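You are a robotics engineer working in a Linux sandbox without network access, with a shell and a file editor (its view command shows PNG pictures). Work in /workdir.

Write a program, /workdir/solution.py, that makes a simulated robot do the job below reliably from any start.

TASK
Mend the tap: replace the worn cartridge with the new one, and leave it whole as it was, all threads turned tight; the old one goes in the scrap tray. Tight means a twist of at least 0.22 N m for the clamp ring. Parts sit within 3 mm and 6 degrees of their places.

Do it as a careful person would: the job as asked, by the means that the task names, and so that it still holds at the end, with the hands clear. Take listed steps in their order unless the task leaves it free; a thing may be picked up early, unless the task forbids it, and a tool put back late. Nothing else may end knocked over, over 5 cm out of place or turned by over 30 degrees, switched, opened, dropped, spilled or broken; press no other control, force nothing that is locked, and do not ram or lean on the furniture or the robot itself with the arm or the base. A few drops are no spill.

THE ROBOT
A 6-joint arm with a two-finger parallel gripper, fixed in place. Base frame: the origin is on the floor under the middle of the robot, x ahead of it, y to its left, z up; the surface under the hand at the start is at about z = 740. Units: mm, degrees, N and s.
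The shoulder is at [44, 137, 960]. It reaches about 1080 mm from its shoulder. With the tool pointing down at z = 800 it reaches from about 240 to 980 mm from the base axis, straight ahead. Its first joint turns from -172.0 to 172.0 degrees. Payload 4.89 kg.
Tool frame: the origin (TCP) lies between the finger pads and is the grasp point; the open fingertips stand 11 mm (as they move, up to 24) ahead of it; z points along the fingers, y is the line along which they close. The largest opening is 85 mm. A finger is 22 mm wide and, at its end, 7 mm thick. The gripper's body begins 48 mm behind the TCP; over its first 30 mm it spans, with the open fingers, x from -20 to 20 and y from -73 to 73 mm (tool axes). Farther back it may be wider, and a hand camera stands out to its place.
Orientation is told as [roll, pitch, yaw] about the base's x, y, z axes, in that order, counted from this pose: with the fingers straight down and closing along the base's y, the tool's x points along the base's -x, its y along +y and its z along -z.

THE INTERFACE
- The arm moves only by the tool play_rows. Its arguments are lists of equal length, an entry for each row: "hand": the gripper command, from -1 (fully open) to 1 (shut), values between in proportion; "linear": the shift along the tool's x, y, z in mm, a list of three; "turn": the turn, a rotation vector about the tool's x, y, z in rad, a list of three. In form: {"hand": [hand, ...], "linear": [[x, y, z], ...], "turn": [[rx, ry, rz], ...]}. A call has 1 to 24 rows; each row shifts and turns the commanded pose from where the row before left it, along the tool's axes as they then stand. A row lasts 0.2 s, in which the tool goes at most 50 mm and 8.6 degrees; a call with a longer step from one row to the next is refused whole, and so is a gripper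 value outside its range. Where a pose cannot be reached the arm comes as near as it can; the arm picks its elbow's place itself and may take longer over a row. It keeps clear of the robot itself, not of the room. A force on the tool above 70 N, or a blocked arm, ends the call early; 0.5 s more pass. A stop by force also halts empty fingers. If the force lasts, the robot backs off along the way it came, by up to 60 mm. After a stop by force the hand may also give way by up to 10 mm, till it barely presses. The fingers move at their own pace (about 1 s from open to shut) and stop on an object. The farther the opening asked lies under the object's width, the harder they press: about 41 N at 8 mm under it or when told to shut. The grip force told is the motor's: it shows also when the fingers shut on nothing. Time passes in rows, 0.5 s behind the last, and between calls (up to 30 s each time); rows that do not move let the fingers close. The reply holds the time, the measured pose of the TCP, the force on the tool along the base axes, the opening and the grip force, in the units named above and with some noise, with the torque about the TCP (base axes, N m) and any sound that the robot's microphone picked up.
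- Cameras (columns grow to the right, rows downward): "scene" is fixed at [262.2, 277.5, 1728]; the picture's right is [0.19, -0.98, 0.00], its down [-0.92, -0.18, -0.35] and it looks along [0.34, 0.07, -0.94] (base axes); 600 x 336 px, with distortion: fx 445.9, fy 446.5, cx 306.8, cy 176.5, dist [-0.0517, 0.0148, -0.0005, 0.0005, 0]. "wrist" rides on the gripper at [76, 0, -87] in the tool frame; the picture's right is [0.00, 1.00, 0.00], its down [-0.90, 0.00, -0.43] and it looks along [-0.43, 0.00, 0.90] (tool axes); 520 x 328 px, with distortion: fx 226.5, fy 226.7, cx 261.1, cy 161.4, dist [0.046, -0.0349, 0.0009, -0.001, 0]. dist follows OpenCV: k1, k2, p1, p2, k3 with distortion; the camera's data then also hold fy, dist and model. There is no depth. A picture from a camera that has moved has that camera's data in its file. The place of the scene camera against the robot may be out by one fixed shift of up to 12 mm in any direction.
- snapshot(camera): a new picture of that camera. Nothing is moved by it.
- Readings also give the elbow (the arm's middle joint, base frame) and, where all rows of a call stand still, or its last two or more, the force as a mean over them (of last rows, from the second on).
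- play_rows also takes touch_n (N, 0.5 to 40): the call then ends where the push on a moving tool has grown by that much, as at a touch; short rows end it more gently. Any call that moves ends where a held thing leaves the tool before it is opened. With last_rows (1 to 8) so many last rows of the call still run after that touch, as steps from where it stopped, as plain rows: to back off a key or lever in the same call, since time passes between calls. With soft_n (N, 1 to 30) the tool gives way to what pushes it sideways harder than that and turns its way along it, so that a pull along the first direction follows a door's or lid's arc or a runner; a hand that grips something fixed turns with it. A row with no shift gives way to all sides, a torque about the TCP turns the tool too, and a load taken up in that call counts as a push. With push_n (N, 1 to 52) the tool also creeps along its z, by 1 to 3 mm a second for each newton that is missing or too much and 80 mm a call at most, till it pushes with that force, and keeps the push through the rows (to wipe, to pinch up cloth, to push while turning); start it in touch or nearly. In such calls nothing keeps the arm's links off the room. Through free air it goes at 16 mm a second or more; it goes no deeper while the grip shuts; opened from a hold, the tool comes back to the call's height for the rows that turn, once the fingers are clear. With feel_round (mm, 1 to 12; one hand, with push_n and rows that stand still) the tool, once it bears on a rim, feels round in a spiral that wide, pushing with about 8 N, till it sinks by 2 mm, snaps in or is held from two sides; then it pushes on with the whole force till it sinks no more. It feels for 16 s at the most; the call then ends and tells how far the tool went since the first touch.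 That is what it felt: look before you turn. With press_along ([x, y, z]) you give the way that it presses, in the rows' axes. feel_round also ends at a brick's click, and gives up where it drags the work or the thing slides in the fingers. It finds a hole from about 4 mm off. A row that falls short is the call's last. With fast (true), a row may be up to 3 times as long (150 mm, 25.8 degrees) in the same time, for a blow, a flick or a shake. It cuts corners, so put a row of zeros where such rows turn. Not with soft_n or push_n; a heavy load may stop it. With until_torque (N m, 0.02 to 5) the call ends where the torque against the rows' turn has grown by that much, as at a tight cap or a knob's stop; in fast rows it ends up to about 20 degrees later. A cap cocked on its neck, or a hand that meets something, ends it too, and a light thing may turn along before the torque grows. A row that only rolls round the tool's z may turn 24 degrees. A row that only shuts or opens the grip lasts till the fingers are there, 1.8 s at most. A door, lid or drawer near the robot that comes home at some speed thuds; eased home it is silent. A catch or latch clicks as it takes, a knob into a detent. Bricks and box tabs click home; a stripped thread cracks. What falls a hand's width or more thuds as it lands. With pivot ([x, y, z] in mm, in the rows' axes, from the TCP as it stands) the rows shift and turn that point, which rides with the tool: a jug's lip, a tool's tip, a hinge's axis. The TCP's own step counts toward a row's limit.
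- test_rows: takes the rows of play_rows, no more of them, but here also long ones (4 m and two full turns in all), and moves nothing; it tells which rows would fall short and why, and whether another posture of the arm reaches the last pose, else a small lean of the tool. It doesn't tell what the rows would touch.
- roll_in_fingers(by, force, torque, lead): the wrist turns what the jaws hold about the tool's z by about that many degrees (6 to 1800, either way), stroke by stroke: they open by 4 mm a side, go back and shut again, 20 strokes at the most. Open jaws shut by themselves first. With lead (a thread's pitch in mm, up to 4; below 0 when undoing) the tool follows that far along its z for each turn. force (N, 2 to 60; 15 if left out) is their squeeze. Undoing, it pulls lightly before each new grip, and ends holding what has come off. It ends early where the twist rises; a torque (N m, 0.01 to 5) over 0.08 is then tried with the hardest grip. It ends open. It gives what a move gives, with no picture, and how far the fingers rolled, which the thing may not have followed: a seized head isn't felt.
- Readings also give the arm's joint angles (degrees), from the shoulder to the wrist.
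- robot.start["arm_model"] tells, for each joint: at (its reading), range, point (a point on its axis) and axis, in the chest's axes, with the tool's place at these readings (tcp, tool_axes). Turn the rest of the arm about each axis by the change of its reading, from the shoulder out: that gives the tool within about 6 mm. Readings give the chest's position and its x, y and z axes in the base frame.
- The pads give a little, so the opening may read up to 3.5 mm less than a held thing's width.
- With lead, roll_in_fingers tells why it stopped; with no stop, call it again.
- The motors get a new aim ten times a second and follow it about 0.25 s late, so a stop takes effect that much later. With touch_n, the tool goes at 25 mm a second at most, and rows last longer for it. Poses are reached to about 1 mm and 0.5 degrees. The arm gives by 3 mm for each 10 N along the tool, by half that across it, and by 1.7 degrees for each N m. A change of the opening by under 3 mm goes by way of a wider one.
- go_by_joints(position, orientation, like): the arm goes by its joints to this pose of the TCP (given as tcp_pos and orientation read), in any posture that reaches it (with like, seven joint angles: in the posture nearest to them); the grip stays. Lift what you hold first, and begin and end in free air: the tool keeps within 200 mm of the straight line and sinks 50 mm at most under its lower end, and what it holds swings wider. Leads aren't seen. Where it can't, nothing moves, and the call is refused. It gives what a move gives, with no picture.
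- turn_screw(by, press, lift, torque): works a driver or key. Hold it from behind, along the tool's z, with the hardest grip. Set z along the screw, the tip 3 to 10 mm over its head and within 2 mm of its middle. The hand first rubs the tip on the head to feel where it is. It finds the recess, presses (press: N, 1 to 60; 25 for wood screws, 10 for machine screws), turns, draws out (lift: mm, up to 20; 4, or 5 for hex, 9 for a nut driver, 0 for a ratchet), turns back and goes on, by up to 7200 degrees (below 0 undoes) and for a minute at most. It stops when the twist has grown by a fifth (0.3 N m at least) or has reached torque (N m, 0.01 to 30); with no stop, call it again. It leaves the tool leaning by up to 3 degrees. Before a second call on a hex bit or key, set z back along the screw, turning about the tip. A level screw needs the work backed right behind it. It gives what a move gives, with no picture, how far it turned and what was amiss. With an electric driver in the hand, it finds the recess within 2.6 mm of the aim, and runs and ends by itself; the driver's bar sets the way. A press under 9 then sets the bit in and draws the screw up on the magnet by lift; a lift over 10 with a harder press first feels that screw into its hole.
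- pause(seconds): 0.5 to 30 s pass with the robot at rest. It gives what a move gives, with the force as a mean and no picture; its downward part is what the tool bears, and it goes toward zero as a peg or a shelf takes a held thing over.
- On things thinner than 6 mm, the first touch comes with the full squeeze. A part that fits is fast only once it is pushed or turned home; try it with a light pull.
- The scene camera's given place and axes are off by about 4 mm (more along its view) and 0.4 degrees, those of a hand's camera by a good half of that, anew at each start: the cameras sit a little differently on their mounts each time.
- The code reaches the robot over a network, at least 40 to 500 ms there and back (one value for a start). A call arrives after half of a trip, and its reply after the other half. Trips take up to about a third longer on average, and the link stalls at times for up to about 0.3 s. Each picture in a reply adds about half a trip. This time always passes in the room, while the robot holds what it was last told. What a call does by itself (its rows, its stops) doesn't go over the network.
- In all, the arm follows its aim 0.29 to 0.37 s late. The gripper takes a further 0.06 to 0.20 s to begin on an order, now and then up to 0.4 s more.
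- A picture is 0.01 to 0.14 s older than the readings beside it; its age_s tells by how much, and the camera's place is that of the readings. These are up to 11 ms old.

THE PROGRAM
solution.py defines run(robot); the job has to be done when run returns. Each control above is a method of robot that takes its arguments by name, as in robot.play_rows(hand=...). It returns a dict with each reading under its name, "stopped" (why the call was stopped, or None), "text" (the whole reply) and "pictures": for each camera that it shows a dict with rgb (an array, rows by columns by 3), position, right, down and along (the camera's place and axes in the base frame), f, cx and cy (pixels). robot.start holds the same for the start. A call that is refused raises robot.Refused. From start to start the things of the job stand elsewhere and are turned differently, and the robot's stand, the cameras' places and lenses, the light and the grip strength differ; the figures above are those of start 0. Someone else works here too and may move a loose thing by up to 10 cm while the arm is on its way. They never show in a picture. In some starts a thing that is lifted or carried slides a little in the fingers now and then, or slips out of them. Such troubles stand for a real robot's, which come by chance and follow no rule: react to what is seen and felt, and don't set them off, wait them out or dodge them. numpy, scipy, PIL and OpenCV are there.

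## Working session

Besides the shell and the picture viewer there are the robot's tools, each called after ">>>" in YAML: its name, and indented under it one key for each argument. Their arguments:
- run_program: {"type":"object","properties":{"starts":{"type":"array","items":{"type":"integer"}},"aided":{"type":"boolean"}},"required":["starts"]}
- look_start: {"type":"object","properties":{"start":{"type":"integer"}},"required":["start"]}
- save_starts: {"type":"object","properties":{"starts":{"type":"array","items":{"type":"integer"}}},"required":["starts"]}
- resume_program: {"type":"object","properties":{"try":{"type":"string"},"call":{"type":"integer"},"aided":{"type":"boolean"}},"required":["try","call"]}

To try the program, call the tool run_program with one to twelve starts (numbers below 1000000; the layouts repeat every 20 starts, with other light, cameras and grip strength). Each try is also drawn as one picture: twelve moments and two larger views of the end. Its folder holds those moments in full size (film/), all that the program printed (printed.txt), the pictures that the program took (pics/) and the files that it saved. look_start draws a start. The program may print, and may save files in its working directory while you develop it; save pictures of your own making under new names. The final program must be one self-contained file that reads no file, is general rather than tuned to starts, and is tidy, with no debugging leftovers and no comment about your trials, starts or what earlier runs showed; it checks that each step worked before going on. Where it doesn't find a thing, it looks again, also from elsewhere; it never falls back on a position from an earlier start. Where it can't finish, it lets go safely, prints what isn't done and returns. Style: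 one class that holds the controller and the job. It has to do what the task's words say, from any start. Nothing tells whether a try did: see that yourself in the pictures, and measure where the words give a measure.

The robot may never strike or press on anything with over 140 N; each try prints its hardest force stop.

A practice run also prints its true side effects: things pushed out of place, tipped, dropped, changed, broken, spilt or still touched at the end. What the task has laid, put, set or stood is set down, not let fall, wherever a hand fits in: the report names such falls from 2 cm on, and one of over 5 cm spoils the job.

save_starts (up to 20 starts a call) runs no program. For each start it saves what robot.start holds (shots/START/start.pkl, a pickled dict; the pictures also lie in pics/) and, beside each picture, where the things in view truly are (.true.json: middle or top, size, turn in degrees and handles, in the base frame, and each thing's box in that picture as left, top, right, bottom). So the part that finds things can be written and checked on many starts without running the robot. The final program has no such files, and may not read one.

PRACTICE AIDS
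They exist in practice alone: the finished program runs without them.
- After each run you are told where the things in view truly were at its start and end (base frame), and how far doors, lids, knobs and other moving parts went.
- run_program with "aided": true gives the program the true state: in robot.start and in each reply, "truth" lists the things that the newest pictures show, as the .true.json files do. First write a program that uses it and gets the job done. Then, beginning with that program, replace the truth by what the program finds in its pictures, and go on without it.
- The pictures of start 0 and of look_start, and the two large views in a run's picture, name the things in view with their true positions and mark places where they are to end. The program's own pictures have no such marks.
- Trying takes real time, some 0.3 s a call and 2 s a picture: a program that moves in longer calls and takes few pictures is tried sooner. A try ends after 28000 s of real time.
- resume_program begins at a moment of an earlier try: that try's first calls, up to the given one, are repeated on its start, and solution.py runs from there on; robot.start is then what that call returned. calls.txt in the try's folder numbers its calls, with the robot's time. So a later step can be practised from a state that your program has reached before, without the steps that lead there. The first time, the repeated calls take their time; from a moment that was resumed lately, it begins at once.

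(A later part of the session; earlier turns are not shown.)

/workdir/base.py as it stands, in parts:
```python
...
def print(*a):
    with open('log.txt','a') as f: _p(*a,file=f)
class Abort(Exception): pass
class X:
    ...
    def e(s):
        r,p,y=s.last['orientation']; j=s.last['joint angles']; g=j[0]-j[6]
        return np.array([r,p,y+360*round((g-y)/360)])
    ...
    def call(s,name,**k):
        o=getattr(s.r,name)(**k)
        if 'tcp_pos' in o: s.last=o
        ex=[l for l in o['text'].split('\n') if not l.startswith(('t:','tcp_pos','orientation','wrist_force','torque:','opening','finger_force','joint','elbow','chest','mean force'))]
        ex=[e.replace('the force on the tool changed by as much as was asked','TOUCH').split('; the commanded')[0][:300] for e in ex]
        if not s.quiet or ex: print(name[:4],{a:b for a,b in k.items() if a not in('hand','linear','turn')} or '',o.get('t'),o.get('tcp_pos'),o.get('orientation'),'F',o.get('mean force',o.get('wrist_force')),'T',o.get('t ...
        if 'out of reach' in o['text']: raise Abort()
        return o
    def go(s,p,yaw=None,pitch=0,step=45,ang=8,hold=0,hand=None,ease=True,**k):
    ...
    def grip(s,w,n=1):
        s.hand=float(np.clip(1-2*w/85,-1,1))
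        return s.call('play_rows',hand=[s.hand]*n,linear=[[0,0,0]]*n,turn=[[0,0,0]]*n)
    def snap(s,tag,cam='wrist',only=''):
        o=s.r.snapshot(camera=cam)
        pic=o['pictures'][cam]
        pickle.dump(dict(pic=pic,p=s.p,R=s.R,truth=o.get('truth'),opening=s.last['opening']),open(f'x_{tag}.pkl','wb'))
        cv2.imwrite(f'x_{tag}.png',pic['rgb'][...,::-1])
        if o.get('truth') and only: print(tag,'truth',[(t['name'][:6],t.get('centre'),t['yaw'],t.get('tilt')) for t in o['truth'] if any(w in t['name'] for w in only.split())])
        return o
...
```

```bash
cd /workdir && cut -c1-210 runs/014_start23/log.txt; cat runs/014_start25/log.txt | cut -c1-400; for s in 26 28 29 31; do echo == $s; grep -E "pull|centre|^up|^down|pushed" runs/014_start$s/log.txt | cut -c1-150; tail -18 runs/014_start$s/log.txt | cut -c1-150 | head -9; done
```

```text
play  11.2 [630.6, 500.4, 883.2] [-0.1, -0.1, 0.0] F [0.96, -1.17, 0.22] T [-0.04, -0.05, 0.01] w 42.0 27.4 ['heard: pop']
play {'touch_n': 4} 20.3 [539.9, 609.4, 762.6] [-0.1, 0.0, 0.0] F [0.4, 0.1, -0.1] T [-0.05, -0.03, 0.0] w 42.0 28.1 ['stopped in row 7: TOUCH']
play  33.6 [630.2, 500.2, 913.9] [0.2, 0.0, 0.0] F [-0.9, 0.2, -0.9] T [0.01, 0.02, 0.01] w 56.0 27.4 ['heard: pop']
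play {'touch_n': 4} 40.5 [630.7, 650.5, 767.4] [-0.1, 0.0, 0.0] F [-0.5, -0.1, -0.2] T [0.01, -0.02, -0.02] w 56.0 27.8 ['stopped in row 6: TOUCH']
open 52.8 [-6.000e-01 -4.000e-01  8.457e+02] [  -0.2    0.  -118.7] F [-0.2, 0.2, 0.4] T [0.02, 0.02, -0.01] 76.0 0.0 None
grip 55.4 [-3.000e-01 -8.000e-01  8.458e+02] [ 1.000e-01  0.000e+00 -1.188e+02] F [0.25, -0.13, 0.41] T [0.02, 0.28, 0.04] 48.8 27.5 None
  brk 56.8 [-2.000e-01 -8.000e-01  8.458e+02] [ 1.000e-01  0.000e+00 -1.141e+02] F [-0.5, -0.5, 2.2] T [-0.06, 0.23, 0.01] 48.8 27.4 None
  brk 58.1 [-1.000e-01 -8.000e-01  8.459e+02] [   0.    -0.2 -109.2] F [-0.4, -2.1, 0.0] T [-0.08, 0.19, -0.04] 48.8 27.4 None
  brk 59.5 [-1.000e-01 -8.000e-01  8.459e+02] [   0.    -0.2 -104.2] F [-1.2, -1.0, 0.0] T [-0.09, 0.0, -0.06] 48.8 27.3 None
  brk 61.1 [-3.000e-01 -6.000e-01  8.461e+02] [  0.   -0.2 -99. ] F [-1.3, -0.8, -0.1] T [0.07, -0.27, -0.04] 48.8 27.9 None
turned 64.9 [-8.000e-01 -1.000e-01  8.474e+02] [ 0.000e+00 -1.000e-01  1.812e+02] F [-4.6, -1.5, -0.1] T [0.42, 0.1, -0.06] 48.8 27.5 None
pull 66.6 [-7.000e-01 -1.000e-01  8.474e+02] [  0.   -0.2 181.2] F [-2.09, 2.19, -7.54] T [-0.09, 0.12, -0.01] 48.8 27.0 None
{'name': 'clamp ring', 'centre': [630.0, 500.0, 837.0], 'size': [49.0, 49.0, 24.0], 'yaw': -149.0, 'tilt': 0, 'foot_top_z': [825.0, 849.0]}
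open 75.2 [ -1.1   1.2 847.7] [  -0.3    0.3 -118.8] F [0.2, 0.2, -0.4] T [0.0, -0.03, -0.03] 60.0 0.1 None
grip 77.5 [4.000e-01 5.000e-01 8.481e+02] [-1.000e-01  2.000e-01 -1.189e+02] F [2.11, -0.75, 0.35] T [0.18, 0.3, 0.01] 48.3 27.6 None
turned 81.5 [6.000e-01 1.000e-01 8.492e+02] [0.000e+00 1.000e-01 1.811e+02] F [2.0, -0.7, 0.0] T [0.0, 0.03, -0.04] 48.3 27.4 None
pull 83.2 [5.000e-01 1.000e-01 8.492e+02] [0.000e+00 1.000e-01 1.812e+02] F [8.01, 1.45, -6.3] T [0.04, 0.01, -0.02] 48.3 27.8 None
{'name': 'clamp ring', 'centre': [630.0, 500.0, 838.0], 'size': [49.0, 49.0, 24.0], 'yaw': 150.0, 'tilt': 0, 'foot_top_z': [826.0, 850.0]}
open 91.3 [-1.000e-01 -4.000e-01  8.501e+02] [ 1.00e-01 -2.00e-01 -1.19e+02] F [0.0, 0.6, -0.6] T [0.01, 0.01, -0.01] 59.7 0.1 None
grip 93.5 [5.000e-01 4.000e-01 8.497e+02] [   0.    -0.2 -118.7] F [0.25, 0.31, 0.16] T [0.0, 0.01, -0.02] 48.9 27.4 None
turned 97.5 [ 3.000e-01 -1.000e-01  8.511e+02] [ 0.000e+00 -1.000e-01  1.812e+02] F [-0.3, 0.8, -3.7] T [0.02, -0.04, -0.04] 48.9 26.9 None
pull 99.3 [ 4.000e-01 -1.000e-01  8.511e+02] [ 0.000e+00 -1.000e-01  1.812e+02] F [-2.43, 1.16, -5.06] T [0.03, -0.02, -0.01] 48.9 27.5 None
{'name': 'clamp ring', 'centre': [630.0, 500.0, 840.0], 'size': [49.0, 49.0, 24.0], 'yaw': 90.0, 'tilt': 0, 'foot_top_z': [828.0, 852.0]}
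open 107.5 [-3.000e-01 -5.000e-01  8.518e+02] [   0.3    0.  -118.9] F [-0.7, -0.4, -0.7] T [-0.01, -0.01, 0.02] 60.3 0.0 None
grip 109.9 [-3.00e-01 -4.00e-01  8.52e+02] [   0.3    0.  -118.9] F [-0.16, 0.02, 0.03] T [0.01, -0.01, -0.02] 49.0 27.4 None
turned 113.9 [2.000e-01 0.000e+00 8.527e+02] [ 3.000e-01 -1.000e-01  1.812e+02] F [-1.0, 0.0, -0.7] T [-0.02, 0.0, 0.01] 49.0 27.4 None
pull 115.7 [6.00e-01 1.00e-01 8.56e+02] [ 3.000e-01 -1.000e-01  1.811e+02] F [0.07, -0.25, -0.6] T [0.0, -0.01, 0.01] 49.0 27.3 None
{'name': 'clamp ring', 'centre': [631.0, 500.0, 844.0], 'size': [49.0, 49.0, 24.0], 'yaw': 30.0, 'tilt': 0, 'foot_top_z': [832.0, 856.0]}
pull2 118.0 [ 7.000e-01 -2.000e-01  8.577e+02] [ 3.000e-01 -1.000e-01  1.811e+02] F [-0.04, 0.21, -0.93] T [0.0, 0.03, 0.0] 49.0 27.7 None
up 119.8 [ 6.000e-01 -2.000e-01  8.664e+02] [ 3.000e-01 -1.000e-01  1.811e+02] F [0.02, 0.21, -0.75] T [0.0, -0.03, 0.02] 49.0 27.9 None
{'name': 'clamp ring', 'centre': [631.0, 500.0, 854.0], 'size': [49.0, 49.0, 24.0], 'yaw': 30.0, 'tilt': 0, 'foot_top_z': [842.0, 866.0]}
play {'touch_n': 5} 123.1 [629.5, 499.9, 852.7] [0.3, -0.2, -178.9] F [0.0, 0.2, 0.2] T [0.0, 0.04, 0.05] w 49.0 27.7 ['stopped in row 9: TOUCH']
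down 123.1 [-5.000e-01 -1.000e-01  8.527e+02] [  0.3  -0.2 181.1] F [0.0, 0.2, 0.2] T [0.0, 0.04, 0.05] 49.0 27.7 stopped in row 9: the force on the tool changed by as much as was asked; the commanded pose now 
pushed 125.3 [-5.000e-01 -1.000e-01  8.527e+02] [  0.2  -0.2 181.1] F [-3.06, 0.1, 4.32] T [0.02, 0.09, -0.02] 49.0 27.4 None
{'name': 'clamp ring', 'centre': [630.0, 500.0, 840.0], 'size': [49.0, 49.0, 24.0], 'yaw': 30.0, 'tilt': 0, 'foot_top_z': [828.0, 852.0]}
  on 150 128.9 [5.000e-01 2.000e-01 8.521e+02] [ 0.  -0.1 31.6] F [0.0, 1.9, 4.9] T [-0.09, 0.05, 0.02] 49.0 27.3 None
  on 300 131.8 [-2.000e-01 -2.000e-01  8.515e+02] [   0.     0.  -118.5] F [-2.1, 3.3, 6.1] T [0.05, 0.26, 0.02] 48.3 27.1 None
open 138.6 [-5.000e-01  2.000e-01  8.474e+02] [0.000e+00 1.000e-01 1.813e+02] F [-0.2, -0.2, -0.9] T [-0.02, -0.01, 0.03] 60.1 0.0 None
grip 140.9 [-5.000e-01  0.000e+00  8.476e+02] [1.000e-01 0.000e+00 1.813e+02] F [-1.25, -2.12, 0.19] T [0.0, 0.01, 0.0] 48.7 28.2 None
  on 450 143.9 [4.000e-01 1.000e-01 8.469e+02] [ 0.   0.  30.9] F [2.8, -1.2, 1.1] T [0.04, 0.07, 0.07] 48.7 27.5 None
  on 600 146.8 [-3.000e-01 -5.000e-01  8.463e+02] [ 1.000e-01  0.000e+00 -1.192e+02] F [3.7, 1.0, 0.6] T [0.01, 0.15, 0.0] 48.7 27.6 None
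open 153.3 [1.000e-01 0.000e+00 8.446e+02] [ -0.4   0.2 181.4] F [-0.6, 0.6, -0.6] T [0.04, 0.02, -0.01] 60.3 0.1 None
grip 155.5 [ 4.000e-01 -1.000e-01  8.447e+02] [-4.000e-01  1.000e-01  1.814e+02] F [0.12, 0.12, 0.26] T [-0.08, 0.16, -0.01] 48.3 27.8 None
  on 750 158.5 [-4.000e-01 -2.000e-01  8.441e+02] [-0.2 -0.1 31.4] F [0.1, 1.7, 0.2] T [-0.38, -0.25, 0.01] 48.3 27.4 None
  on 900 161.5 [0.000e+00 1.000e-01 8.437e+02] [ 1.000e-01  1.000e-01 -1.188e+02] F [0.2, 4.7, -0.5] T [0.29, -0.09, 0.03] 48.3 27.4 None
open 167.9 [ 9.000e-01 -1.000e-01  8.446e+02] [  0.    0.2 180.8] F [0.3, -0.1, -0.1] T [0.0, 0.0, 0.01] 60.1 0.1 None
grip 170.1 [8.000e-01 0.000e+00 8.446e+02] [  0.    0.2 180.8] F [0.27, 0.13, 0.09] T [0.07, -0.22, -0.04] 48.6 27.6 None
  on 930 173.1 [ 7.000e-01 -3.000e-01  8.445e+02] [  0.    0.4 150.8] F [0.6, -1.7, 1.8] T [-0.04, 0.12, -0.01] 48.6 28.0 None
  on 960 176.1 [ 4.000e-01 -6.000e-01  8.443e+02] [-1.000e-01  2.000e-01  1.209e+02] F [0.6, -5.8, 3.8] T [-0.15, 0.29, 0.04] 48.6 27.1 None
  on 990 179.2 [ 1.000e-01 -7.000e-01  8.438e+02] [-0.1  0.1 90.9] F [-2.3, -3.2, 0.4] T [0.11, -0.33, -0.04] 48.6 27.0 None
  on 1020 182.1 [-2.000e-01 -6.000e-01  8.436e+02] [ 0.   0.1 60.9] F [-5.2, -2.9, 1.8] T [-0.05, 0.02, 0.07] 48.6 27.5 None
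  on 1050 185.1 [-4.000e-01 -4.000e-01  8.435e+02] [ 0.   0.  30.8] F [-1.9, -2.5, 0.7] T [0.16, 0.29, 0.03] 48.6 27.4 None
  on 1080 188.1 [-4.000e-01  0.000e+00  8.437e+02] [0.  0.1 1.1] F [0.2, 0.6, -0.2] T [0.39, -0.05, 0.06] 48.6 27.1 None
play {'until_torque': 0.25} 190.4 [629.6, 500.1, 843.6] [0.0, 0.1, -12.9] F [-1.3, 1.0, 0.6] T [-0.31, 0.23, -0.23] w 48.6 26.9 ['stopped in row 6: the torque grew by the amount asked']
  on 1094 190.4 [-4.000e-01  1.000e-01  8.436e+02] [  0.    0.1 -12.9] F [-1.3, 1.0, 0.6] T [-0.31, 0.23, -0.23] 48.6 26.9 stopped in row 6: the torque grew by the amount asked; the commanded pose is now the me
{'name': 'clamp ring', 'centre': [630.0, 500.0, 836.0], 'size': [49.0, 49.0, 24.0], 'yaw': 19.0, 'tilt': 0, 'foot_top_z': [824.0, 848.0]}
  hold 192.5 [-4.000e-01  1.000e-01  8.436e+02] [  0.    0.1 -12.4] F [0.0, 0.07, 0.41] T [-0.41, 0.18, -0.17] 48.6 27.1 None
  more 193.9 [-4.000e-01  1.000e-01  8.435e+02] [  0.    0.1 -13.5] F [-0.7, -0.9, 0.1] T [0.23, -0.07, 0.18] 48.6 27.0 None
  hold 195.5 [-4.000e-01  1.000e-01  8.435e+02] [  0.    0.1 -13.9] F [-0.07, 0.2, 0.52] T [0.09, -0.18, 0.15] 48.6 26.4 None
  more 196.9 [-4.000e-01  1.000e-01  8.434e+02] [  0.    0.2 -15.6] F [-0.3, -1.8, 2.7] T [-0.12, 0.24, 0.18] 48.6 26.8 None
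  hold 198.5 [-4.000e-01  1.000e-01  8.434e+02] [  0.    0.2 -16.1] F [0.3, 0.07, 0.9] T [-0.53, 0.32, -0.08] 48.6 26.5 None
  more 199.9 [-4.000e-01  1.000e-01  8.433e+02] [  0.    0.2 -17.4] F [1.0, 0.9, 0.4] T [-0.31, 0.06, 0.38] 48.6 27.0 None
  hold 201.5 [-4.000e-01  1.000e-01  8.432e+02] [  0.    0.2 -18. ] F [-0.01, -0.04, 0.91] T [0.47, -0.16, 0.11] 48.6 26.6 None
  more 203.1 [-4.000e-01  1.000e-01  8.432e+02] [ -0.1   0.3 -19.5] F [-0.8, -0.7, -0.3] T [0.45, -0.23, 0.34] 48.6 27.0 None
  hold 204.6 [-4.000e-01  2.000e-01  8.433e+02] [  0.    0.3 -19.9] F [-0.24, 0.01, -0.01] T [0.61, -0.26, 0.11] 48.6 26.6 None
  more 206.9 [-4.000e-01  2.000e-01  8.434e+02] [  0.    0.3 -21.6] F [1.4, 0.1, -0.7] T [0.45, -0.4, 0.33] 48.6 26.7 None
open 209.6 [-6.00e-01 -5.00e-01  8.44e+02] [  0.    0.3 -22.2] F [0.14, -0.11, -0.71] T [0.02, 0.0, 0.02] 59.6 0.0 None
{'name': 'clamp ring', 'centre': [630.0, 500.0, 836.0], 'size': [49.0, 49.0, 24.0], 'yaw': 14.0, 'tilt': 0, 'foot_top_z': [824.0, 848.0]}
err rms [0.66 0.94 0.66]
play  13.0 [198.2, 692.3, 915.4] [0.1, -0.1, 44.9] F [0.1, 0.7, -0.7] T [-0.03, 0.0, 0.02] w 42.1 38.1 ['heard: pop']
play  15.3 [58.0, 706.5, 915.0] [0.2, 0.2, 44.9] F [0.1, 0.4, 0.2] T [-0.03, 0.04, 0.0] w 0.0 24.4 ['stopped in row 7: the held thing left the tool']
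LOST lever going to [np.float64(56.57864376269049), np.float64(707.142135623731), 915] at [ 58.  706.5 915. ]
ll truth [('new ca', [115.0, 575.0, 773.0], 94.0, 0), ('dome c', [198.0, 693.0, 837.0], -45.0, 0), ('tap le', [245.0, 848.0, 753.0], -34.0, 180), ('worn c', [198.0, 693.0, 841.0], -45.0, 0)]
ls truth [('new ca', [115.0, 575.0, 773.0], 94.0, 0), ('dome c', [198.0, 693.0, 837.0], -45.0, 0), ('tap le', [245.0, 848.0, 753.0], -34.0, 180), ('worn c', [198.0, 693.0, 841.0], -45.0, 0)]
ABORT
err rms [0.51 0.38 0.44]
== 26
pull 60.0 [1.20e+00 2.00e-01 8.48e+02] [  0.    0.3 179.8] F [7.09, 5.42, -7.71] T [-0.13, 0.01, -0.05] 48.7 25.3 None
{'name': 'clamp ring', 'centre': [580.0, 450.0, 837.0], 'size': [49.0, 49.0, 24.0], 'yaw': -149.0, 'tilt': 0, 'foot_top_z': [825.0, 849.0]}
pull 74.7 [-6.000e-01  2.000e-01  8.496e+02] [  0.   -0.3 180.1] F [2.1, 4.26, -6.02] T [-0.03, -0.08, 0.01] 48.9 25.4 None
{'name': 'clamp ring', 'centre': [580.0, 450.0, 838.0], 'size': [49.0, 49.0, 24.0], 'yaw': 151.0, 'tilt': 0, 'foot_top_z': [826.0, 850.0]}
pull 89.0 [-6.000e-01  1.000e-01  8.513e+02] [1.000e-01 0.000e+00 1.802e+02] F [1.83, 4.54, -5.29] T [0.03, -0.08, -0.05] 49.1 25.7 None
{'name': 'clamp ring', 'centre': [580.0, 450.0, 840.0], 'size': [49.0, 49.0, 24.0], 'yaw': 91.0, 'tilt': 0, 'foot_top_z': [828.0, 852.0]}
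pull 103.6 [6.000e-01 1.000e-01 8.555e+02] [  0.   -0.2 179.8] F [-0.63, -0.25, -0.8] T [-0.01, 0.0, -0.01] 48.4 25.2 None
{'name': 'clamp ring', 'centre': [580.0, 450.0, 845.0], 'size': [49.0, 49.0, 24.0], 'yaw': 31.0, 'tilt': 0, 'foot_top_z': [832.0, 857.0]}
pull2 105.4 [3.000e-01 2.000e-01 8.583e+02] [  0.   -0.2 179.8] F [0.07, -0.28, -0.77] T [-0.01, -0.01, 0.01] 48.4 25.1 None
up 107.0 [ 1.300e+00 -7.000e-01  8.658e+02] [  0.   -0.2 179.8] F [-0.05, -0.14, -0.58] T [0.0, 0.04, -0.02] 48.4 26.0 None
{'name': 'clamp ring', 'centre': [582.0, 449.0, 855.0], 'size': [49.0, 49.0, 24.0], 'yaw': 31.0, 'tilt': 0, 'foot_top_z': [843.0, 867.0]}
down 110.0 [0.000e+00 1.000e-01 8.515e+02] [  0.   -0.3 179.8] F [0.5, 1.0, 0.5] T [0.02, 0.04, 0.0] 48.4 25.7 stopped in row 10: the force on the too
pushed 111.9 [0.000e+00 1.000e-01 8.515e+02] [-1.000e-01 -3.000e-01  1.798e+02] F [-3.65, 0.94, 4.67] T [-0.03, 0.08, -0.04] 48.4 25.6 None
{'name': 'clamp ring', 'centre': [580.0, 450.0, 840.0], 'size': [49.0, 49.0, 24.0], 'yaw': 31.0, 'tilt': 0, 'foot_top_z': [828.0, 852.0]}
{'name': 'clamp ring', 'centre': [580.0, 450.0, 836.0], 'size': [49.0, 49.0, 24.0], 'yaw': 18.0, 'tilt': 0, 'foot_top_z': [824.0, 848.0]}
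{'name': 'clamp ring', 'centre': [580.0, 450.0, 836.0], 'size': [49.0, 49.0, 24.0], 'yaw': 14.0, 'tilt': 0, 'foot_top_z': [824.0, 848.0]}
  on 1050 167.7 [-3.00e-01  3.00e-01  8.42e+02] [ 0.   0.3 29.4] F [-2.0, -2.2, -0.1] T [-0.08, -0.13, -0.02] 48.6 25.2 None
  on 1081 170.5 [-2.000e-01  4.000e-01  8.418e+02] [ 0.   0.1 -0.8] F [-4.1, 0.0, -0.1] T [0.33, -0.17, 0.09] 48.6 25.5 None
play {'until_torque': 0.25} 172.4 [579.9, 450.5, 841.8] [-0.1, 0.2, -14.8] F [-0.7, 0.7, 1.0] T [-0.34, 0.19, -0.34] w 48.6 25.4 ['stopped in row 6: t
  on 1095 172.4 [-1.000e-01  5.000e-01  8.418e+02] [ -0.1   0.2 -14.8] F [-0.7, 0.7, 1.0] T [-0.34, 0.19, -0.34] 48.6 25.4 stopped in row 6: the torqu
{'name': 'clamp ring', 'centre': [580.0, 450.0, 836.0], 'size': [49.0, 49.0, 24.0], 'yaw': 18.0, 'tilt': 0, 'foot_top_z': [824.0, 848.0]}
  hold 174.0 [-1.000e-01  5.000e-01  8.417e+02] [ -0.1   0.2 -14.4] F [-0.42, 0.0, 0.85] T [-0.57, 0.21, -0.13] 48.6 25.2 None
  more 175.2 [-1.000e-01  5.000e-01  8.417e+02] [ -0.1   0.3 -15.5] F [-1.2, -1.1, -0.2] T [0.36, -0.12, 0.34] 48.6 25.2 None
  hold 176.5 [-3.000e-01  2.000e-01  8.415e+02] [ -0.1   0.3 -16.1] F [-0.22, -0.02, 0.79] T [0.56, -0.19, 0.08] 48.6 25.2 None
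  more 177.7 [-3.000e-01  2.000e-01  8.414e+02] [ -0.1   0.4 -17.3] F [0.6, 0.7, -0.4] T [0.39, -0.13, 0.49] 48.6 25.4 None
== 28
pull 72.3 [1.100e+00 1.000e-01 8.489e+02] [  0.    0.2 179.7] F [2.87, -1.07, -6.36] T [0.42, 0.05, 0.0] 48.4 33.9 None
{'name': 'clamp ring', 'centre': [580.0, 450.0, 837.0], 'size': [49.0, 49.0, 24.0], 'yaw': -149.0, 'tilt': 0, 'foot_top_z': [825.0, 849.0]}
pull 90.0 [-1.000e-01  0.000e+00  8.492e+02] [ 0.000e+00 -1.000e-01  1.795e+02] F [0.32, 0.04, -10.43] T [0.02, -0.06, 0.01] 49.0 33.6 None
{'name': 'clamp ring', 'centre': [580.0, 450.0, 838.0], 'size': [49.0, 49.0, 24.0], 'yaw': 151.0, 'tilt': 0, 'foot_top_z': [826.0, 850.0]}
pull 107.8 [ 1.000e-01 -1.000e-01  8.517e+02] [ 2.0e-01 -1.0e-01  1.8e+02] F [-2.8, 1.88, -2.85] T [0.02, -0.09, -0.04] 48.8 34.2 None
{'name': 'clamp ring', 'centre': [580.0, 450.0, 840.0], 'size': [49.0, 49.0, 24.0], 'yaw': 91.0, 'tilt': 0, 'foot_top_z': [828.0, 852.0]}
pull2 110.5 [ 1.000e-01 -1.000e-01  8.517e+02] [ 2.0e-01 -1.0e-01  1.8e+02] F [0.96, 5.0, -9.68] T [-0.03, -0.12, -0.02] 48.8 34.4 None
pull 129.0 [2.000e-01 1.000e-01 8.552e+02] [1.000e-01 2.000e-01 1.797e+02] F [-0.2, -0.13, -0.9] T [0.02, 0.02, 0.02] 48.3 33.8 None
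{'name': 'clamp ring', 'centre': [580.0, 450.0, 845.0], 'size': [49.0, 49.0, 24.0], 'yaw': 31.0, 'tilt': 0, 'foot_top_z': [833.0, 857.0]}
pull2 131.8 [1.000e-01 1.000e-01 8.583e+02] [1.000e-01 2.000e-01 1.797e+02] F [0.05, -0.07, -0.69] T [-0.05, 0.01, 0.0] 48.3 33.8 None
up 133.7 [2.000e-01 3.000e-01 8.668e+02] [1.000e-01 2.000e-01 1.797e+02] F [-0.2, 0.24, -0.69] T [0.01, 0.03, 0.03] 48.3 34.3 None
{'name': 'clamp ring', 'centre': [580.0, 450.0, 856.0], 'size': [49.0, 49.0, 24.0], 'yaw': 31.0, 'tilt': 0, 'foot_top_z': [844.0, 869.0]}
down 137.6 [-4.000e-01 -1.000e-01  8.509e+02] [1.000e-01 1.000e-01 1.797e+02] F [-0.4, 0.1, 0.3] T [0.04, 0.02, -0.01] 48.3 34.0 stopped in row 10: th
pushed 140.0 [-4.000e-01 -1.000e-01  8.509e+02] [1.000e-01 2.000e-01 1.797e+02] F [-0.79, -0.5, 4.48] T [-0.05, 0.07, -0.03] 48.3 34.0 None
{'name': 'clamp ring', 'centre': [580.0, 450.0, 840.0], 'size': [49.0, 49.0, 24.0], 'yaw': 31.0, 'tilt': 0, 'foot_top_z': [828.0, 852.0]}
{'name': 'clamp ring', 'centre': [580.0, 450.0, 836.0], 'size': [49.0, 49.0, 24.0], 'yaw': 19.0, 'tilt': 0, 'foot_top_z': [824.0, 848.0]}
{'name': 'clamp ring', 'centre': [580.0, 450.0, 836.0], 'size': [49.0, 49.0, 24.0], 'yaw': 14.0, 'tilt': 0, 'foot_top_z': [824.0, 848.0]}
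  on 1050 207.3 [ 1.000e-01 -1.000e-01  8.415e+02] [ 0.1  0.  29.5] F [-1.0, 5.0, 0.8] T [-0.76, -0.4, 0.04] 48.4 34.4 None
  on 1080 210.5 [ 1.000e-01 -1.000e-01  8.415e+02] [ 0.1  0.1 -0.6] F [0.9, 2.7, 1.1] T [-0.81, -0.06, 0.06] 48.4 33.8 None
play {'until_torque': 0.25} 212.7 [580.1, 449.9, 841.5] [0.0, 0.2, -14.2] F [-1.6, -1.6, 0.3] T [0.75, -0.39, -0.27] w 48.4 34.1 ['stopped in row 6: t
  on 1093 212.7 [ 1.000e-01 -1.000e-01  8.415e+02] [  0.    0.2 -14.2] F [-1.6, -1.6, 0.3] T [0.75, -0.39, -0.27] 48.4 34.1 stopped in row 6: the torq
{'name': 'clamp ring', 'centre': [580.0, 450.0, 836.0], 'size': [49.0, 49.0, 24.0], 'yaw': 19.0, 'tilt': 0, 'foot_top_z': [824.0, 848.0]}
  hold 215.2 [ 1.000e-01 -1.000e-01  8.414e+02] [ -0.1   0.2 -13.5] F [-0.36, -0.53, 0.78] T [0.51, 0.0, -0.14] 48.4 34.2 None
  more 216.8 [ 1.000e-01 -1.000e-01  8.414e+02] [  0.    0.2 -15.2] F [0.5, -0.7, 0.6] T [0.77, -0.44, 0.34] 48.4 34.0 None
  hold 218.7 [ 1.000e-01 -1.000e-01  8.414e+02] [  0.    0.2 -15.8] F [-0.18, -0.09, 0.93] T [0.54, 0.04, -0.13] 48.4 34.2 None
  more 220.2 [ 1.000e-01 -1.000e-01  8.414e+02] [  0.    0.2 -17. ] F [-2.3, -2.5, 1.5] T [0.85, -0.32, 0.39] 48.4 34.6 None
== 29
pull 63.7 [2.000e-01 0.000e+00 8.467e+02] [ 1.000e-01 -2.000e-01  1.774e+02] F [0.12, -0.18, -9.52] T [0.07, -0.05, 0.06] 48.3 26.5 None
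{'name': 'clamp ring', 'centre': [630.0, 450.0, 837.0], 'size': [49.0, 49.0, 24.0], 'yaw': -150.0, 'tilt': 0, 'foot_top_z': [825.0, 849.0]}
pull 79.6 [-1.000e-01  0.000e+00  8.496e+02] [ 0.00e+00 -1.00e-01  1.78e+02] F [0.7, 0.74, -4.31] T [-0.14, 0.09, 0.02] 48.9 26.4 None
{'name': 'clamp ring', 'centre': [630.0, 450.0, 838.0], 'size': [49.0, 49.0, 24.0], 'yaw': 150.0, 'tilt': 0, 'foot_top_z': [826.0, 850.0]}
pull 94.3 [1.000e-01 0.000e+00 8.509e+02] [0.000e+00 1.000e-01 1.781e+02] F [4.61, 3.37, -5.86] T [-0.01, -0.07, -0.02] 48.6 26.7 None
{'name': 'clamp ring', 'centre': [630.0, 450.0, 840.0], 'size': [49.0, 49.0, 24.0], 'yaw': 90.0, 'tilt': 0, 'foot_top_z': [828.0, 852.0]}
pull 109.2 [1.000e-01 3.000e-01 8.548e+02] [ 1.000e-01 -3.000e-01  1.776e+02] F [-0.08, 0.0, -0.87] T [-0.02, 0.0, -0.06] 48.4 26.1 None
{'name': 'clamp ring', 'centre': [630.0, 450.0, 844.0], 'size': [49.0, 49.0, 24.0], 'yaw': 30.0, 'tilt': 0, 'foot_top_z': [832.0, 856.0]}
pull2 111.1 [7.000e-01 9.000e-01 8.585e+02] [ 1.000e-01 -3.000e-01  1.776e+02] F [-0.2, -0.11, -0.73] T [-0.04, 0.05, -0.02] 48.4 26.8 None
up 112.7 [7.00e-01 7.00e-01 8.66e+02] [ 1.000e-01 -3.000e-01  1.776e+02] F [0.08, -0.05, -0.66] T [-0.03, 0.01, 0.02] 48.4 26.6 None
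{'name': 'clamp ring', 'centre': [631.0, 451.0, 855.0], 'size': [49.0, 49.0, 24.0], 'yaw': 30.0, 'tilt': 0, 'foot_top_z': [843.0, 868.0]}
down 115.8 [2.000e-01 1.000e-01 8.511e+02] [ 1.000e-01 -3.000e-01  1.776e+02] F [-0.2, 0.1, -0.4] T [-0.01, 0.04, 0.01] 48.4 26.4 stopped in row 10: t
pushed 117.8 [2.000e-01 1.000e-01 8.511e+02] [ 1.000e-01 -3.000e-01  1.776e+02] F [-3.63, -2.29, 4.83] T [-0.03, 0.03, 0.0] 48.4 26.6 None
{'name': 'clamp ring', 'centre': [630.0, 450.0, 840.0], 'size': [49.0, 49.0, 24.0], 'yaw': 30.0, 'tilt': 0, 'foot_top_z': [828.0, 852.0]}
{'name': 'clamp ring', 'centre': [630.0, 450.0, 836.0], 'size': [49.0, 49.0, 24.0], 'yaw': 19.0, 'tilt': 0, 'foot_top_z': [824.0, 848.0]}
{'name': 'clamp ring', 'centre': [630.0, 450.0, 836.0], 'size': [49.0, 49.0, 24.0], 'yaw': 14.0, 'tilt': 0, 'foot_top_z': [824.0, 848.0]}
  on 1050 174.4 [-2.000e-01  1.000e-01  8.413e+02] [ 0.   0.  27.7] F [2.3, 3.2, 0.2] T [-0.64, -0.19, 0.01] 48.5 26.3 None
  on 1080 177.2 [-2.000e-01  2.000e-01  8.413e+02] [ 0.   0.1 -2.4] F [-0.9, 3.1, 0.9] T [-0.61, 0.13, -0.05] 48.5 26.9 None
play {'until_torque': 0.25} 179.5 [629.8, 450.2, 841.3] [0.1, -0.1, -14.2] F [-0.6, 1.0, 0.0] T [0.54, -0.29, -0.05] w 48.5 26.5 ['stopped in row 5: t
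  on 1092 179.5 [-2.000e-01  2.000e-01  8.413e+02] [  0.1  -0.1 -14.2] F [-0.6, 1.0, 0.0] T [0.54, -0.29, -0.05] 48.5 26.5 stopped in row 5: the torqu
{'name': 'clamp ring', 'centre': [630.0, 450.0, 836.0], 'size': [49.0, 49.0, 24.0], 'yaw': 19.0, 'tilt': 0, 'foot_top_z': [824.0, 848.0]}
  hold 181.2 [-2.000e-01  3.000e-01  8.413e+02] [  0.   -0.1 -13.9] F [0.04, 0.32, 0.48] T [0.57, -0.3, 0.03] 48.5 26.5 None
  more 182.4 [-2.000e-01  3.000e-01  8.413e+02] [  0.    0.  -15.2] F [-2.4, -1.1, 2.4] T [-0.25, 0.31, 0.11] 48.5 26.6 None
  hold 183.9 [-2.000e-01  3.000e-01  8.413e+02] [  0.    0.  -15.7] F [0.16, -0.13, 1.19] T [-0.64, 0.31, -0.01] 48.5 26.8 None
  more 185.1 [-1.000e-01  2.000e-01  8.413e+02] [  0.    0.  -17.1] F [-1.4, -1.9, 1.2] T [0.38, 0.11, 0.26] 48.5 26.7 None
== 31
pull 55.5 [ 3.000e-01 -1.000e-01  8.476e+02] [  0.    0.  171.8] F [1.45, 4.08, -7.16] T [0.58, -0.28, 0.03] 48.3 39.2 None
{'name': 'clamp ring', 'centre': [580.0, 350.0, 837.0], 'size': [49.0, 49.0, 24.0], 'yaw': -151.0, 'tilt': 0, 'foot_top_z': [825.0, 849.0]}
pull 68.8 [-8.000e-01  2.000e-01  8.492e+02] [ 0.000e+00 -1.000e-01  1.717e+02] F [0.81, 0.51, -8.17] T [0.01, 0.01, 0.07] 48.8 38.3 None
{'name': 'clamp ring', 'centre': [580.0, 350.0, 838.0], 'size': [49.0, 49.0, 24.0], 'yaw': 149.0, 'tilt': 0, 'foot_top_z': [826.0, 850.0]}
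pull 81.8 [ 0.000e+00 -1.000e-01  8.498e+02] [-1.000e-01  1.000e-01  1.718e+02] F [4.08, 1.06, -13.89] T [0.04, -0.02, 0.0] 48.5 38.4 None
{'name': 'clamp ring', 'centre': [580.0, 350.0, 840.0], 'size': [49.0, 49.0, 24.0], 'yaw': 89.0, 'tilt': 0, 'foot_top_z': [828.0, 852.0]}
pull 95.1 [ -1.1   0.9 856. ] [ -0.3   0.3 171.7] F [0.12, -0.06, -0.4] T [-0.03, 0.03, -0.01] 48.0 39.1 None
{'name': 'clamp ring', 'centre': [578.0, 351.0, 844.0], 'size': [49.0, 49.0, 24.0], 'yaw': 29.0, 'tilt': 0, 'foot_top_z': [832.0, 856.0]}
pull2 96.7 [-7.000e-01 -2.000e-01  8.588e+02] [ -0.3   0.3 171.7] F [0.23, 0.01, -0.86] T [0.01, 0.01, 0.0] 48.0 38.7 None
up 98.1 [-5.000e-01  0.000e+00  8.677e+02] [ -0.3   0.2 171.7] F [0.04, 0.18, -0.55] T [0.01, 0.01, 0.03] 48.0 38.6 None
{'name': 'clamp ring', 'centre': [579.0, 350.0, 856.0], 'size': [49.0, 49.0, 24.0], 'yaw': 29.0, 'tilt': 0, 'foot_top_z': [844.0, 868.0]}
down 100.7 [ 3.000e-01 -1.000e-01  8.525e+02] [ -0.2   0.3 171.7] F [3.3, 0.4, -0.3] T [-0.03, 0.02, -0.02] 48.0 39.4 stopped in row 10: the force on 
pushed 102.5 [ 3.000e-01 -1.000e-01  8.525e+02] [ -0.2   0.3 171.7] F [3.68, 0.7, 4.57] T [-0.07, 0.02, -0.01] 48.0 39.1 None
{'name': 'clamp ring', 'centre': [580.0, 350.0, 840.0], 'size': [49.0, 49.0, 24.0], 'yaw': 29.0, 'tilt': 0, 'foot_top_z': [828.0, 852.0]}
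{'name': 'clamp ring', 'centre': [580.0, 350.0, 836.0], 'size': [49.0, 49.0, 24.0], 'yaw': 15.0, 'tilt': 0, 'foot_top_z': [824.0, 848.0]}
{'name': 'clamp ring', 'centre': [580.0, 350.0, 836.0], 'size': [49.0, 49.0, 24.0], 'yaw': 9.0, 'tilt': 0, 'foot_top_z': [824.0, 848.0]}
  on 1051 155.5 [1.000e-01 1.000e-01 8.436e+02] [ 0.  -0.4 21.5] F [4.2, 1.7, 0.7] T [-0.74, -0.43, 0.06] 48.0 38.5 None
  on 1080 158.1 [1.000e-01 0.000e+00 8.435e+02] [ 0.  -0.5 -8.2] F [3.9, 1.0, 0.4] T [-0.1, -0.48, 0.07] 48.0 38.7 None
play {'until_torque': 0.25} 159.8 [580.0, 349.9, 843.5] [0.1, -0.4, -20.3] F [-2.0, -1.4, 3.0] T [0.22, 0.24, -0.36] w 48.0 38.9 ['stopped in row 5: t
  on 1092 159.8 [ 0.000e+00 -1.000e-01  8.435e+02] [  0.1  -0.4 -20.3] F [-2.0, -1.4, 3.0] T [0.22, 0.24, -0.36] 48.0 38.9 stopped in row 5: the torqu
{'name': 'clamp ring', 'centre': [580.0, 350.0, 836.0], 'size': [49.0, 49.0, 24.0], 'yaw': 15.0, 'tilt': 0, 'foot_top_z': [824.0, 848.0]}
  hold 161.2 [ 0.000e+00 -1.000e-01  8.434e+02] [  0.1  -0.5 -19.8] F [0.53, 0.18, 1.19] T [-0.73, 0.54, -0.18] 48.0 38.8 None
  more 162.2 [  0.    0.  843.4] [  0.   -0.5 -21.3] F [-1.1, -1.1, 1.5] T [-0.17, 0.55, 0.12] 48.0 38.2 None
  hold 163.4 [ 0.000e+00 -1.000e-01  8.434e+02] [  0.   -0.5 -21.7] F [0.68, -0.16, 0.17] T [-0.85, 0.46, 0.1] 48.0 39.2 None
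  more 164.5 [  0.    0.  843.4] [  0.   -0.4 -22.9] F [1.8, 1.4, -0.4] T [-0.45, 0.12, 0.44] 48.0 39.2 None
```

```bash
cd /workdir && cat > e12.py <<'EOF'
def main(x):
    x.quiet=True
    T={t['name']:t for t in x.r.start['truth']}
    tap=np.array(T['dome cover']['centre'][:2]); yaw=T['dome cover']['yaw']+90
    a=np.radians(yaw); M=np.array([[np.cos(a),-np.sin(a)],[np.sin(a),np.cos(a)]])
    spots=[tap+M@v for v in ([-90,110],[0,150],[-90,210],[-180,130],[0,-150],[-100,-150])]
    def truth(name,tag):
        o=x.snap(tag); t=[t for t in o['truth'] if name in t['name']]
        return t[0] if t else None
    def carry(name,pts,tag):
        for p,st in pts:
            o=x.go(np.array(p,float),yaw,step=st); print(' carry',o['t'],o['opening'],o['finger_force'])
            if o['finger_force']<3 or o['stopped']:
                print('LOST',name,'going to',p,'at',x.p); x.call('pause',seconds=3); x.grip(85); x.go(np.array([*x.p[:2],1080]),yaw); x.snap(tag+'l',only='lever dome cartridge ring'); x.snap(tag+'s','scene'); raise Abort()
    def off(name,z,dst,zd,w,tag,wd):
        x.go([*tap,915],yaw,hand=1-w/42.5); x.go([*tap,z],yaw); o=x.grip(wd-4); print('grip',o['opening'],o['finger_force'])
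        carry(name,(([*tap,915],15),([*dst,915],30),([*dst,zd+12],30)),tag)
        print(truth(name,tag+'c'),x.p)
        x.go([*dst,zd-8],yaw,step=3,touch_n=4); x.grip(w); x.go([*dst,915],yaw)
    x.go([*x.p[:2],1080],0); x.go([*tap,1080],yaw)
    off('lever',884,spots[0],763,62,'l',42); off('dome',847,spots[1],767,76,'d',56)
    x.go([*tap,915],yaw); j1=x.last['joint angles'][0]
    def turn(deg,per,dz=0,**k):
        n=int(np.ceil(abs(deg)/per)); 
        return x.call('play_rows',hand=[x.hand]*n,linear=[[0,0,-dz/n]]*n,turn=[[0,0,float(-np.radians(deg)/n)]]*n,**k)
    def st(tag): 
        o=x.last; print(tag,'yaw %.1f'%x.e[2],'T',o['torque'],o['finger_force'],bool(o['stopped']),'ring',truth('ring','u')['yaw'])
    x.go([*tap,847],yaw); x.grip(0 if int(x.r.start['pictures']['scene']['f']*10)%2 else 44); st('grip')
    turn(40,4); st('undone')
    for T in (.1,.2,.3,.4,.5,.6,.8,1,1.3,1.6):
        o=turn(-48,2,until_torque=T); st(f'until {T}')
        turn(3,1.5); 
        if not o['stopped']: break
EOF
cat base.py e12.py > solution.py
```

```text
(no output)
```

>>> run_program:
  starts: [0,25,33,34,23,31]
  aided: true

```text
start 0: the program ran to its end; ended at 91 s after 55 calls; force stops 0; side effects: mixer ring is still touched; picture: runs/015_start0/film.png
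truly, at the start (base frame, mm): new cartridge middle [598.0, 253.0, 773.0], turned -26.0 degrees; dome cover middle [580.0, 450.0, 837.0], turned -90.0 degrees; tap lever middle [546.0, 450.0, 874.0], turned -90.0 degrees; mixer scrap top [595.0, 140.0, 744.0], turned -90.0 degrees; scrap tray middle [595.0, 140.0, 755.0], turned -90.0 degrees
truly, at the end (base frame, mm): new cartridge middle [598.0, 253.0, 773.0], turned -26.0 degrees; clamp ring middle [580.0, 450.0, 836.0], turned -106.0 degrees; dome cover middle [580.0, 600.0, 756.0], turned -90.0 degrees; tap lever middle [457.0, 559.0, 753.0], turned -90.0 degrees; worn cartridge middle [580.0, 450.0, 841.0], turned -90.0 degrees; tap leaflet middle [890.0, 431.0, 873.0], turned -85.0 degrees; scrap tray middle [595.0, 140.0, 755.0], turned -90.0 degrees

start 25: the program ran to its end; ended at 94 s after 46 calls; force stops 0; side effects: mixer ring is still touched; picture: runs/015_start25/film.png
truly, at the start (base frame, mm): new cartridge middle [115.0, 575.0, 773.0], turned 94.0 degrees; dome cover middle [198.0, 693.0, 837.0], turned -45.0 degrees; tap lever middle [174.0, 669.0, 874.0], turned -45.0 degrees; mixer scrap top [371.0, 716.0, 744.0], turned 150.0 degrees
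truly, at the end (base frame, mm): new cartridge middle [115.0, 575.0, 773.0], turned 94.0 degrees; clamp ring middle [198.0, 693.0, 836.0], turned -54.0 degrees; dome cover middle [92.0, 800.0, 756.0], turned -45.0 degrees; tap lever middle [32.0, 684.0, 753.0], turned -45.0 degrees; worn cartridge middle [198.0, 693.0, 841.0], turned -45.0 degrees; mixer scrap top [371.0, 716.0, 744.0], turned 150.0 degrees; scrap tray middle [371.0, 716.0, 755.0], turned 150.0 degrees; tap leaflet middle [483.0, 860.0, 873.0], turned -45.0 degrees

start 33: the program ran to its end; ended at 82 s after 49 calls; force stops 0; side effects: mixer ring is still touched; picture: runs/015_start33/film.png
truly, at the start (base frame, mm): new cartridge middle [514.0, 219.0, 773.0], turned -79.0 degrees; dome cover middle [580.0, 400.0, 837.0], turned -90.0 degrees; tap lever middle [546.0, 400.0, 874.0], turned -90.0 degrees; mixer scrap top [595.0, 90.0, 744.0], turned -90.0 degrees
truly, at the end (base frame, mm): new cartridge middle [514.0, 219.0, 773.0], turned -79.0 degrees; clamp ring middle [580.0, 400.0, 836.0], turned -101.0 degrees; dome cover middle [580.0, 550.0, 756.0], turned -85.0 degrees; tap lever middle [456.0, 510.0, 753.0], turned -90.0 degrees; worn cartridge middle [580.0, 400.0, 841.0], turned -90.0 degrees; tap leaflet middle [799.0, 425.0, 873.0], turned -99.0 degrees; scrap tray middle [595.0, 90.0, 755.0], turned -90.0 degrees

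start 34: the program ran to its end; ended at 84 s after 49 calls; force stops 0; side effects: mixer ring is still touched; picture: runs/015_start34/film.png
truly, at the start (base frame, mm): new cartridge middle [790.0, 219.0, 773.0], turned 0.0 degrees; dome cover middle [630.0, 450.0, 837.0], turned -90.0 degrees; tap lever middle [596.0, 450.0, 874.0], turned -90.0 degrees; mixer scrap top [646.0, 207.0, 744.0], turned -45.0 degrees
truly, at the end (base frame, mm): new cartridge middle [790.0, 219.0, 773.0], turned 0.0 degrees; clamp ring middle [630.0, 450.0, 836.0], turned -101.0 degrees; dome cover middle [630.0, 600.0, 756.0], turned -90.0 degrees; tap lever middle [520.0, 578.0, 753.0], turned -124.0 degrees; worn cartridge middle [630.0, 450.0, 841.0], turned -90.0 degrees; scrap tray middle [646.0, 207.0, 755.0], turned -45.0 degrees; tap leaflet middle [949.0, 498.0, 873.0], turned -82.0 degrees

start 23: the program ran to its end; ended at 85 s after 40 calls; force stops 0; side effects: mixer ring is still touched; picture: runs/015_start23/film.png
truly, at the start (base frame, mm): new cartridge middle [564.0, 349.0, 773.0], turned 18.0 degrees; dome cover middle [630.0, 500.0, 837.0], turned -90.0 degrees; tap lever middle [596.0, 500.0, 874.0], turned -90.0 degrees; mixer scrap top [725.0, 261.0, 744.0], turned -16.0 degrees; scrap tray middle [725.0, 261.0, 755.0], turned -16.0 degrees
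truly, at the end (base frame, mm): new cartridge middle [564.0, 349.0, 773.0], turned 18.0 degrees; clamp ring middle [630.0, 500.0, 836.0], turned -96.0 degrees; dome cover middle [631.0, 650.0, 756.0], turned -90.0 degrees; tap lever middle [506.0, 609.0, 753.0], turned -90.0 degrees; worn cartridge middle [630.0, 500.0, 841.0], turned -90.0 degrees; scrap tray middle [725.0, 261.0, 755.0], turned -16.0 degrees; tap leaflet middle [941.0, 440.0, 873.0], turned -94.0 degrees

start 31: the program ran to its end; ended at 83 s after 55 calls; force stops 0; side effects: mixer ring is still touched; picture: runs/015_start31/film.png
truly, at the start (base frame, mm): new cartridge middle [653.0, 264.0, 773.0], turned 110.0 degrees; dome cover middle [580.0, 350.0, 837.0], turned -90.0 degrees; tap lever middle [546.0, 350.0, 874.0], turned -90.0 degrees; mixer scrap top [595.0, 40.0, 744.0], turned -90.0 degrees
truly, at the end (base frame, mm): new cartridge middle [653.0, 264.0, 773.0], turned 110.0 degrees; clamp ring middle [580.0, 350.0, 836.0], turned -108.0 degrees; dome cover middle [581.0, 501.0, 756.0], turned -90.0 degrees; tap lever middle [456.0, 460.0, 753.0], turned -90.0 degrees; worn cartridge middle [580.0, 350.0, 841.0], turned -90.0 degrees; tap leaflet middle [855.0, 291.0, 873.0], turned -101.0 degrees; scrap tray middle [595.0, 40.0, 755.0], turned -90.0 degrees
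```

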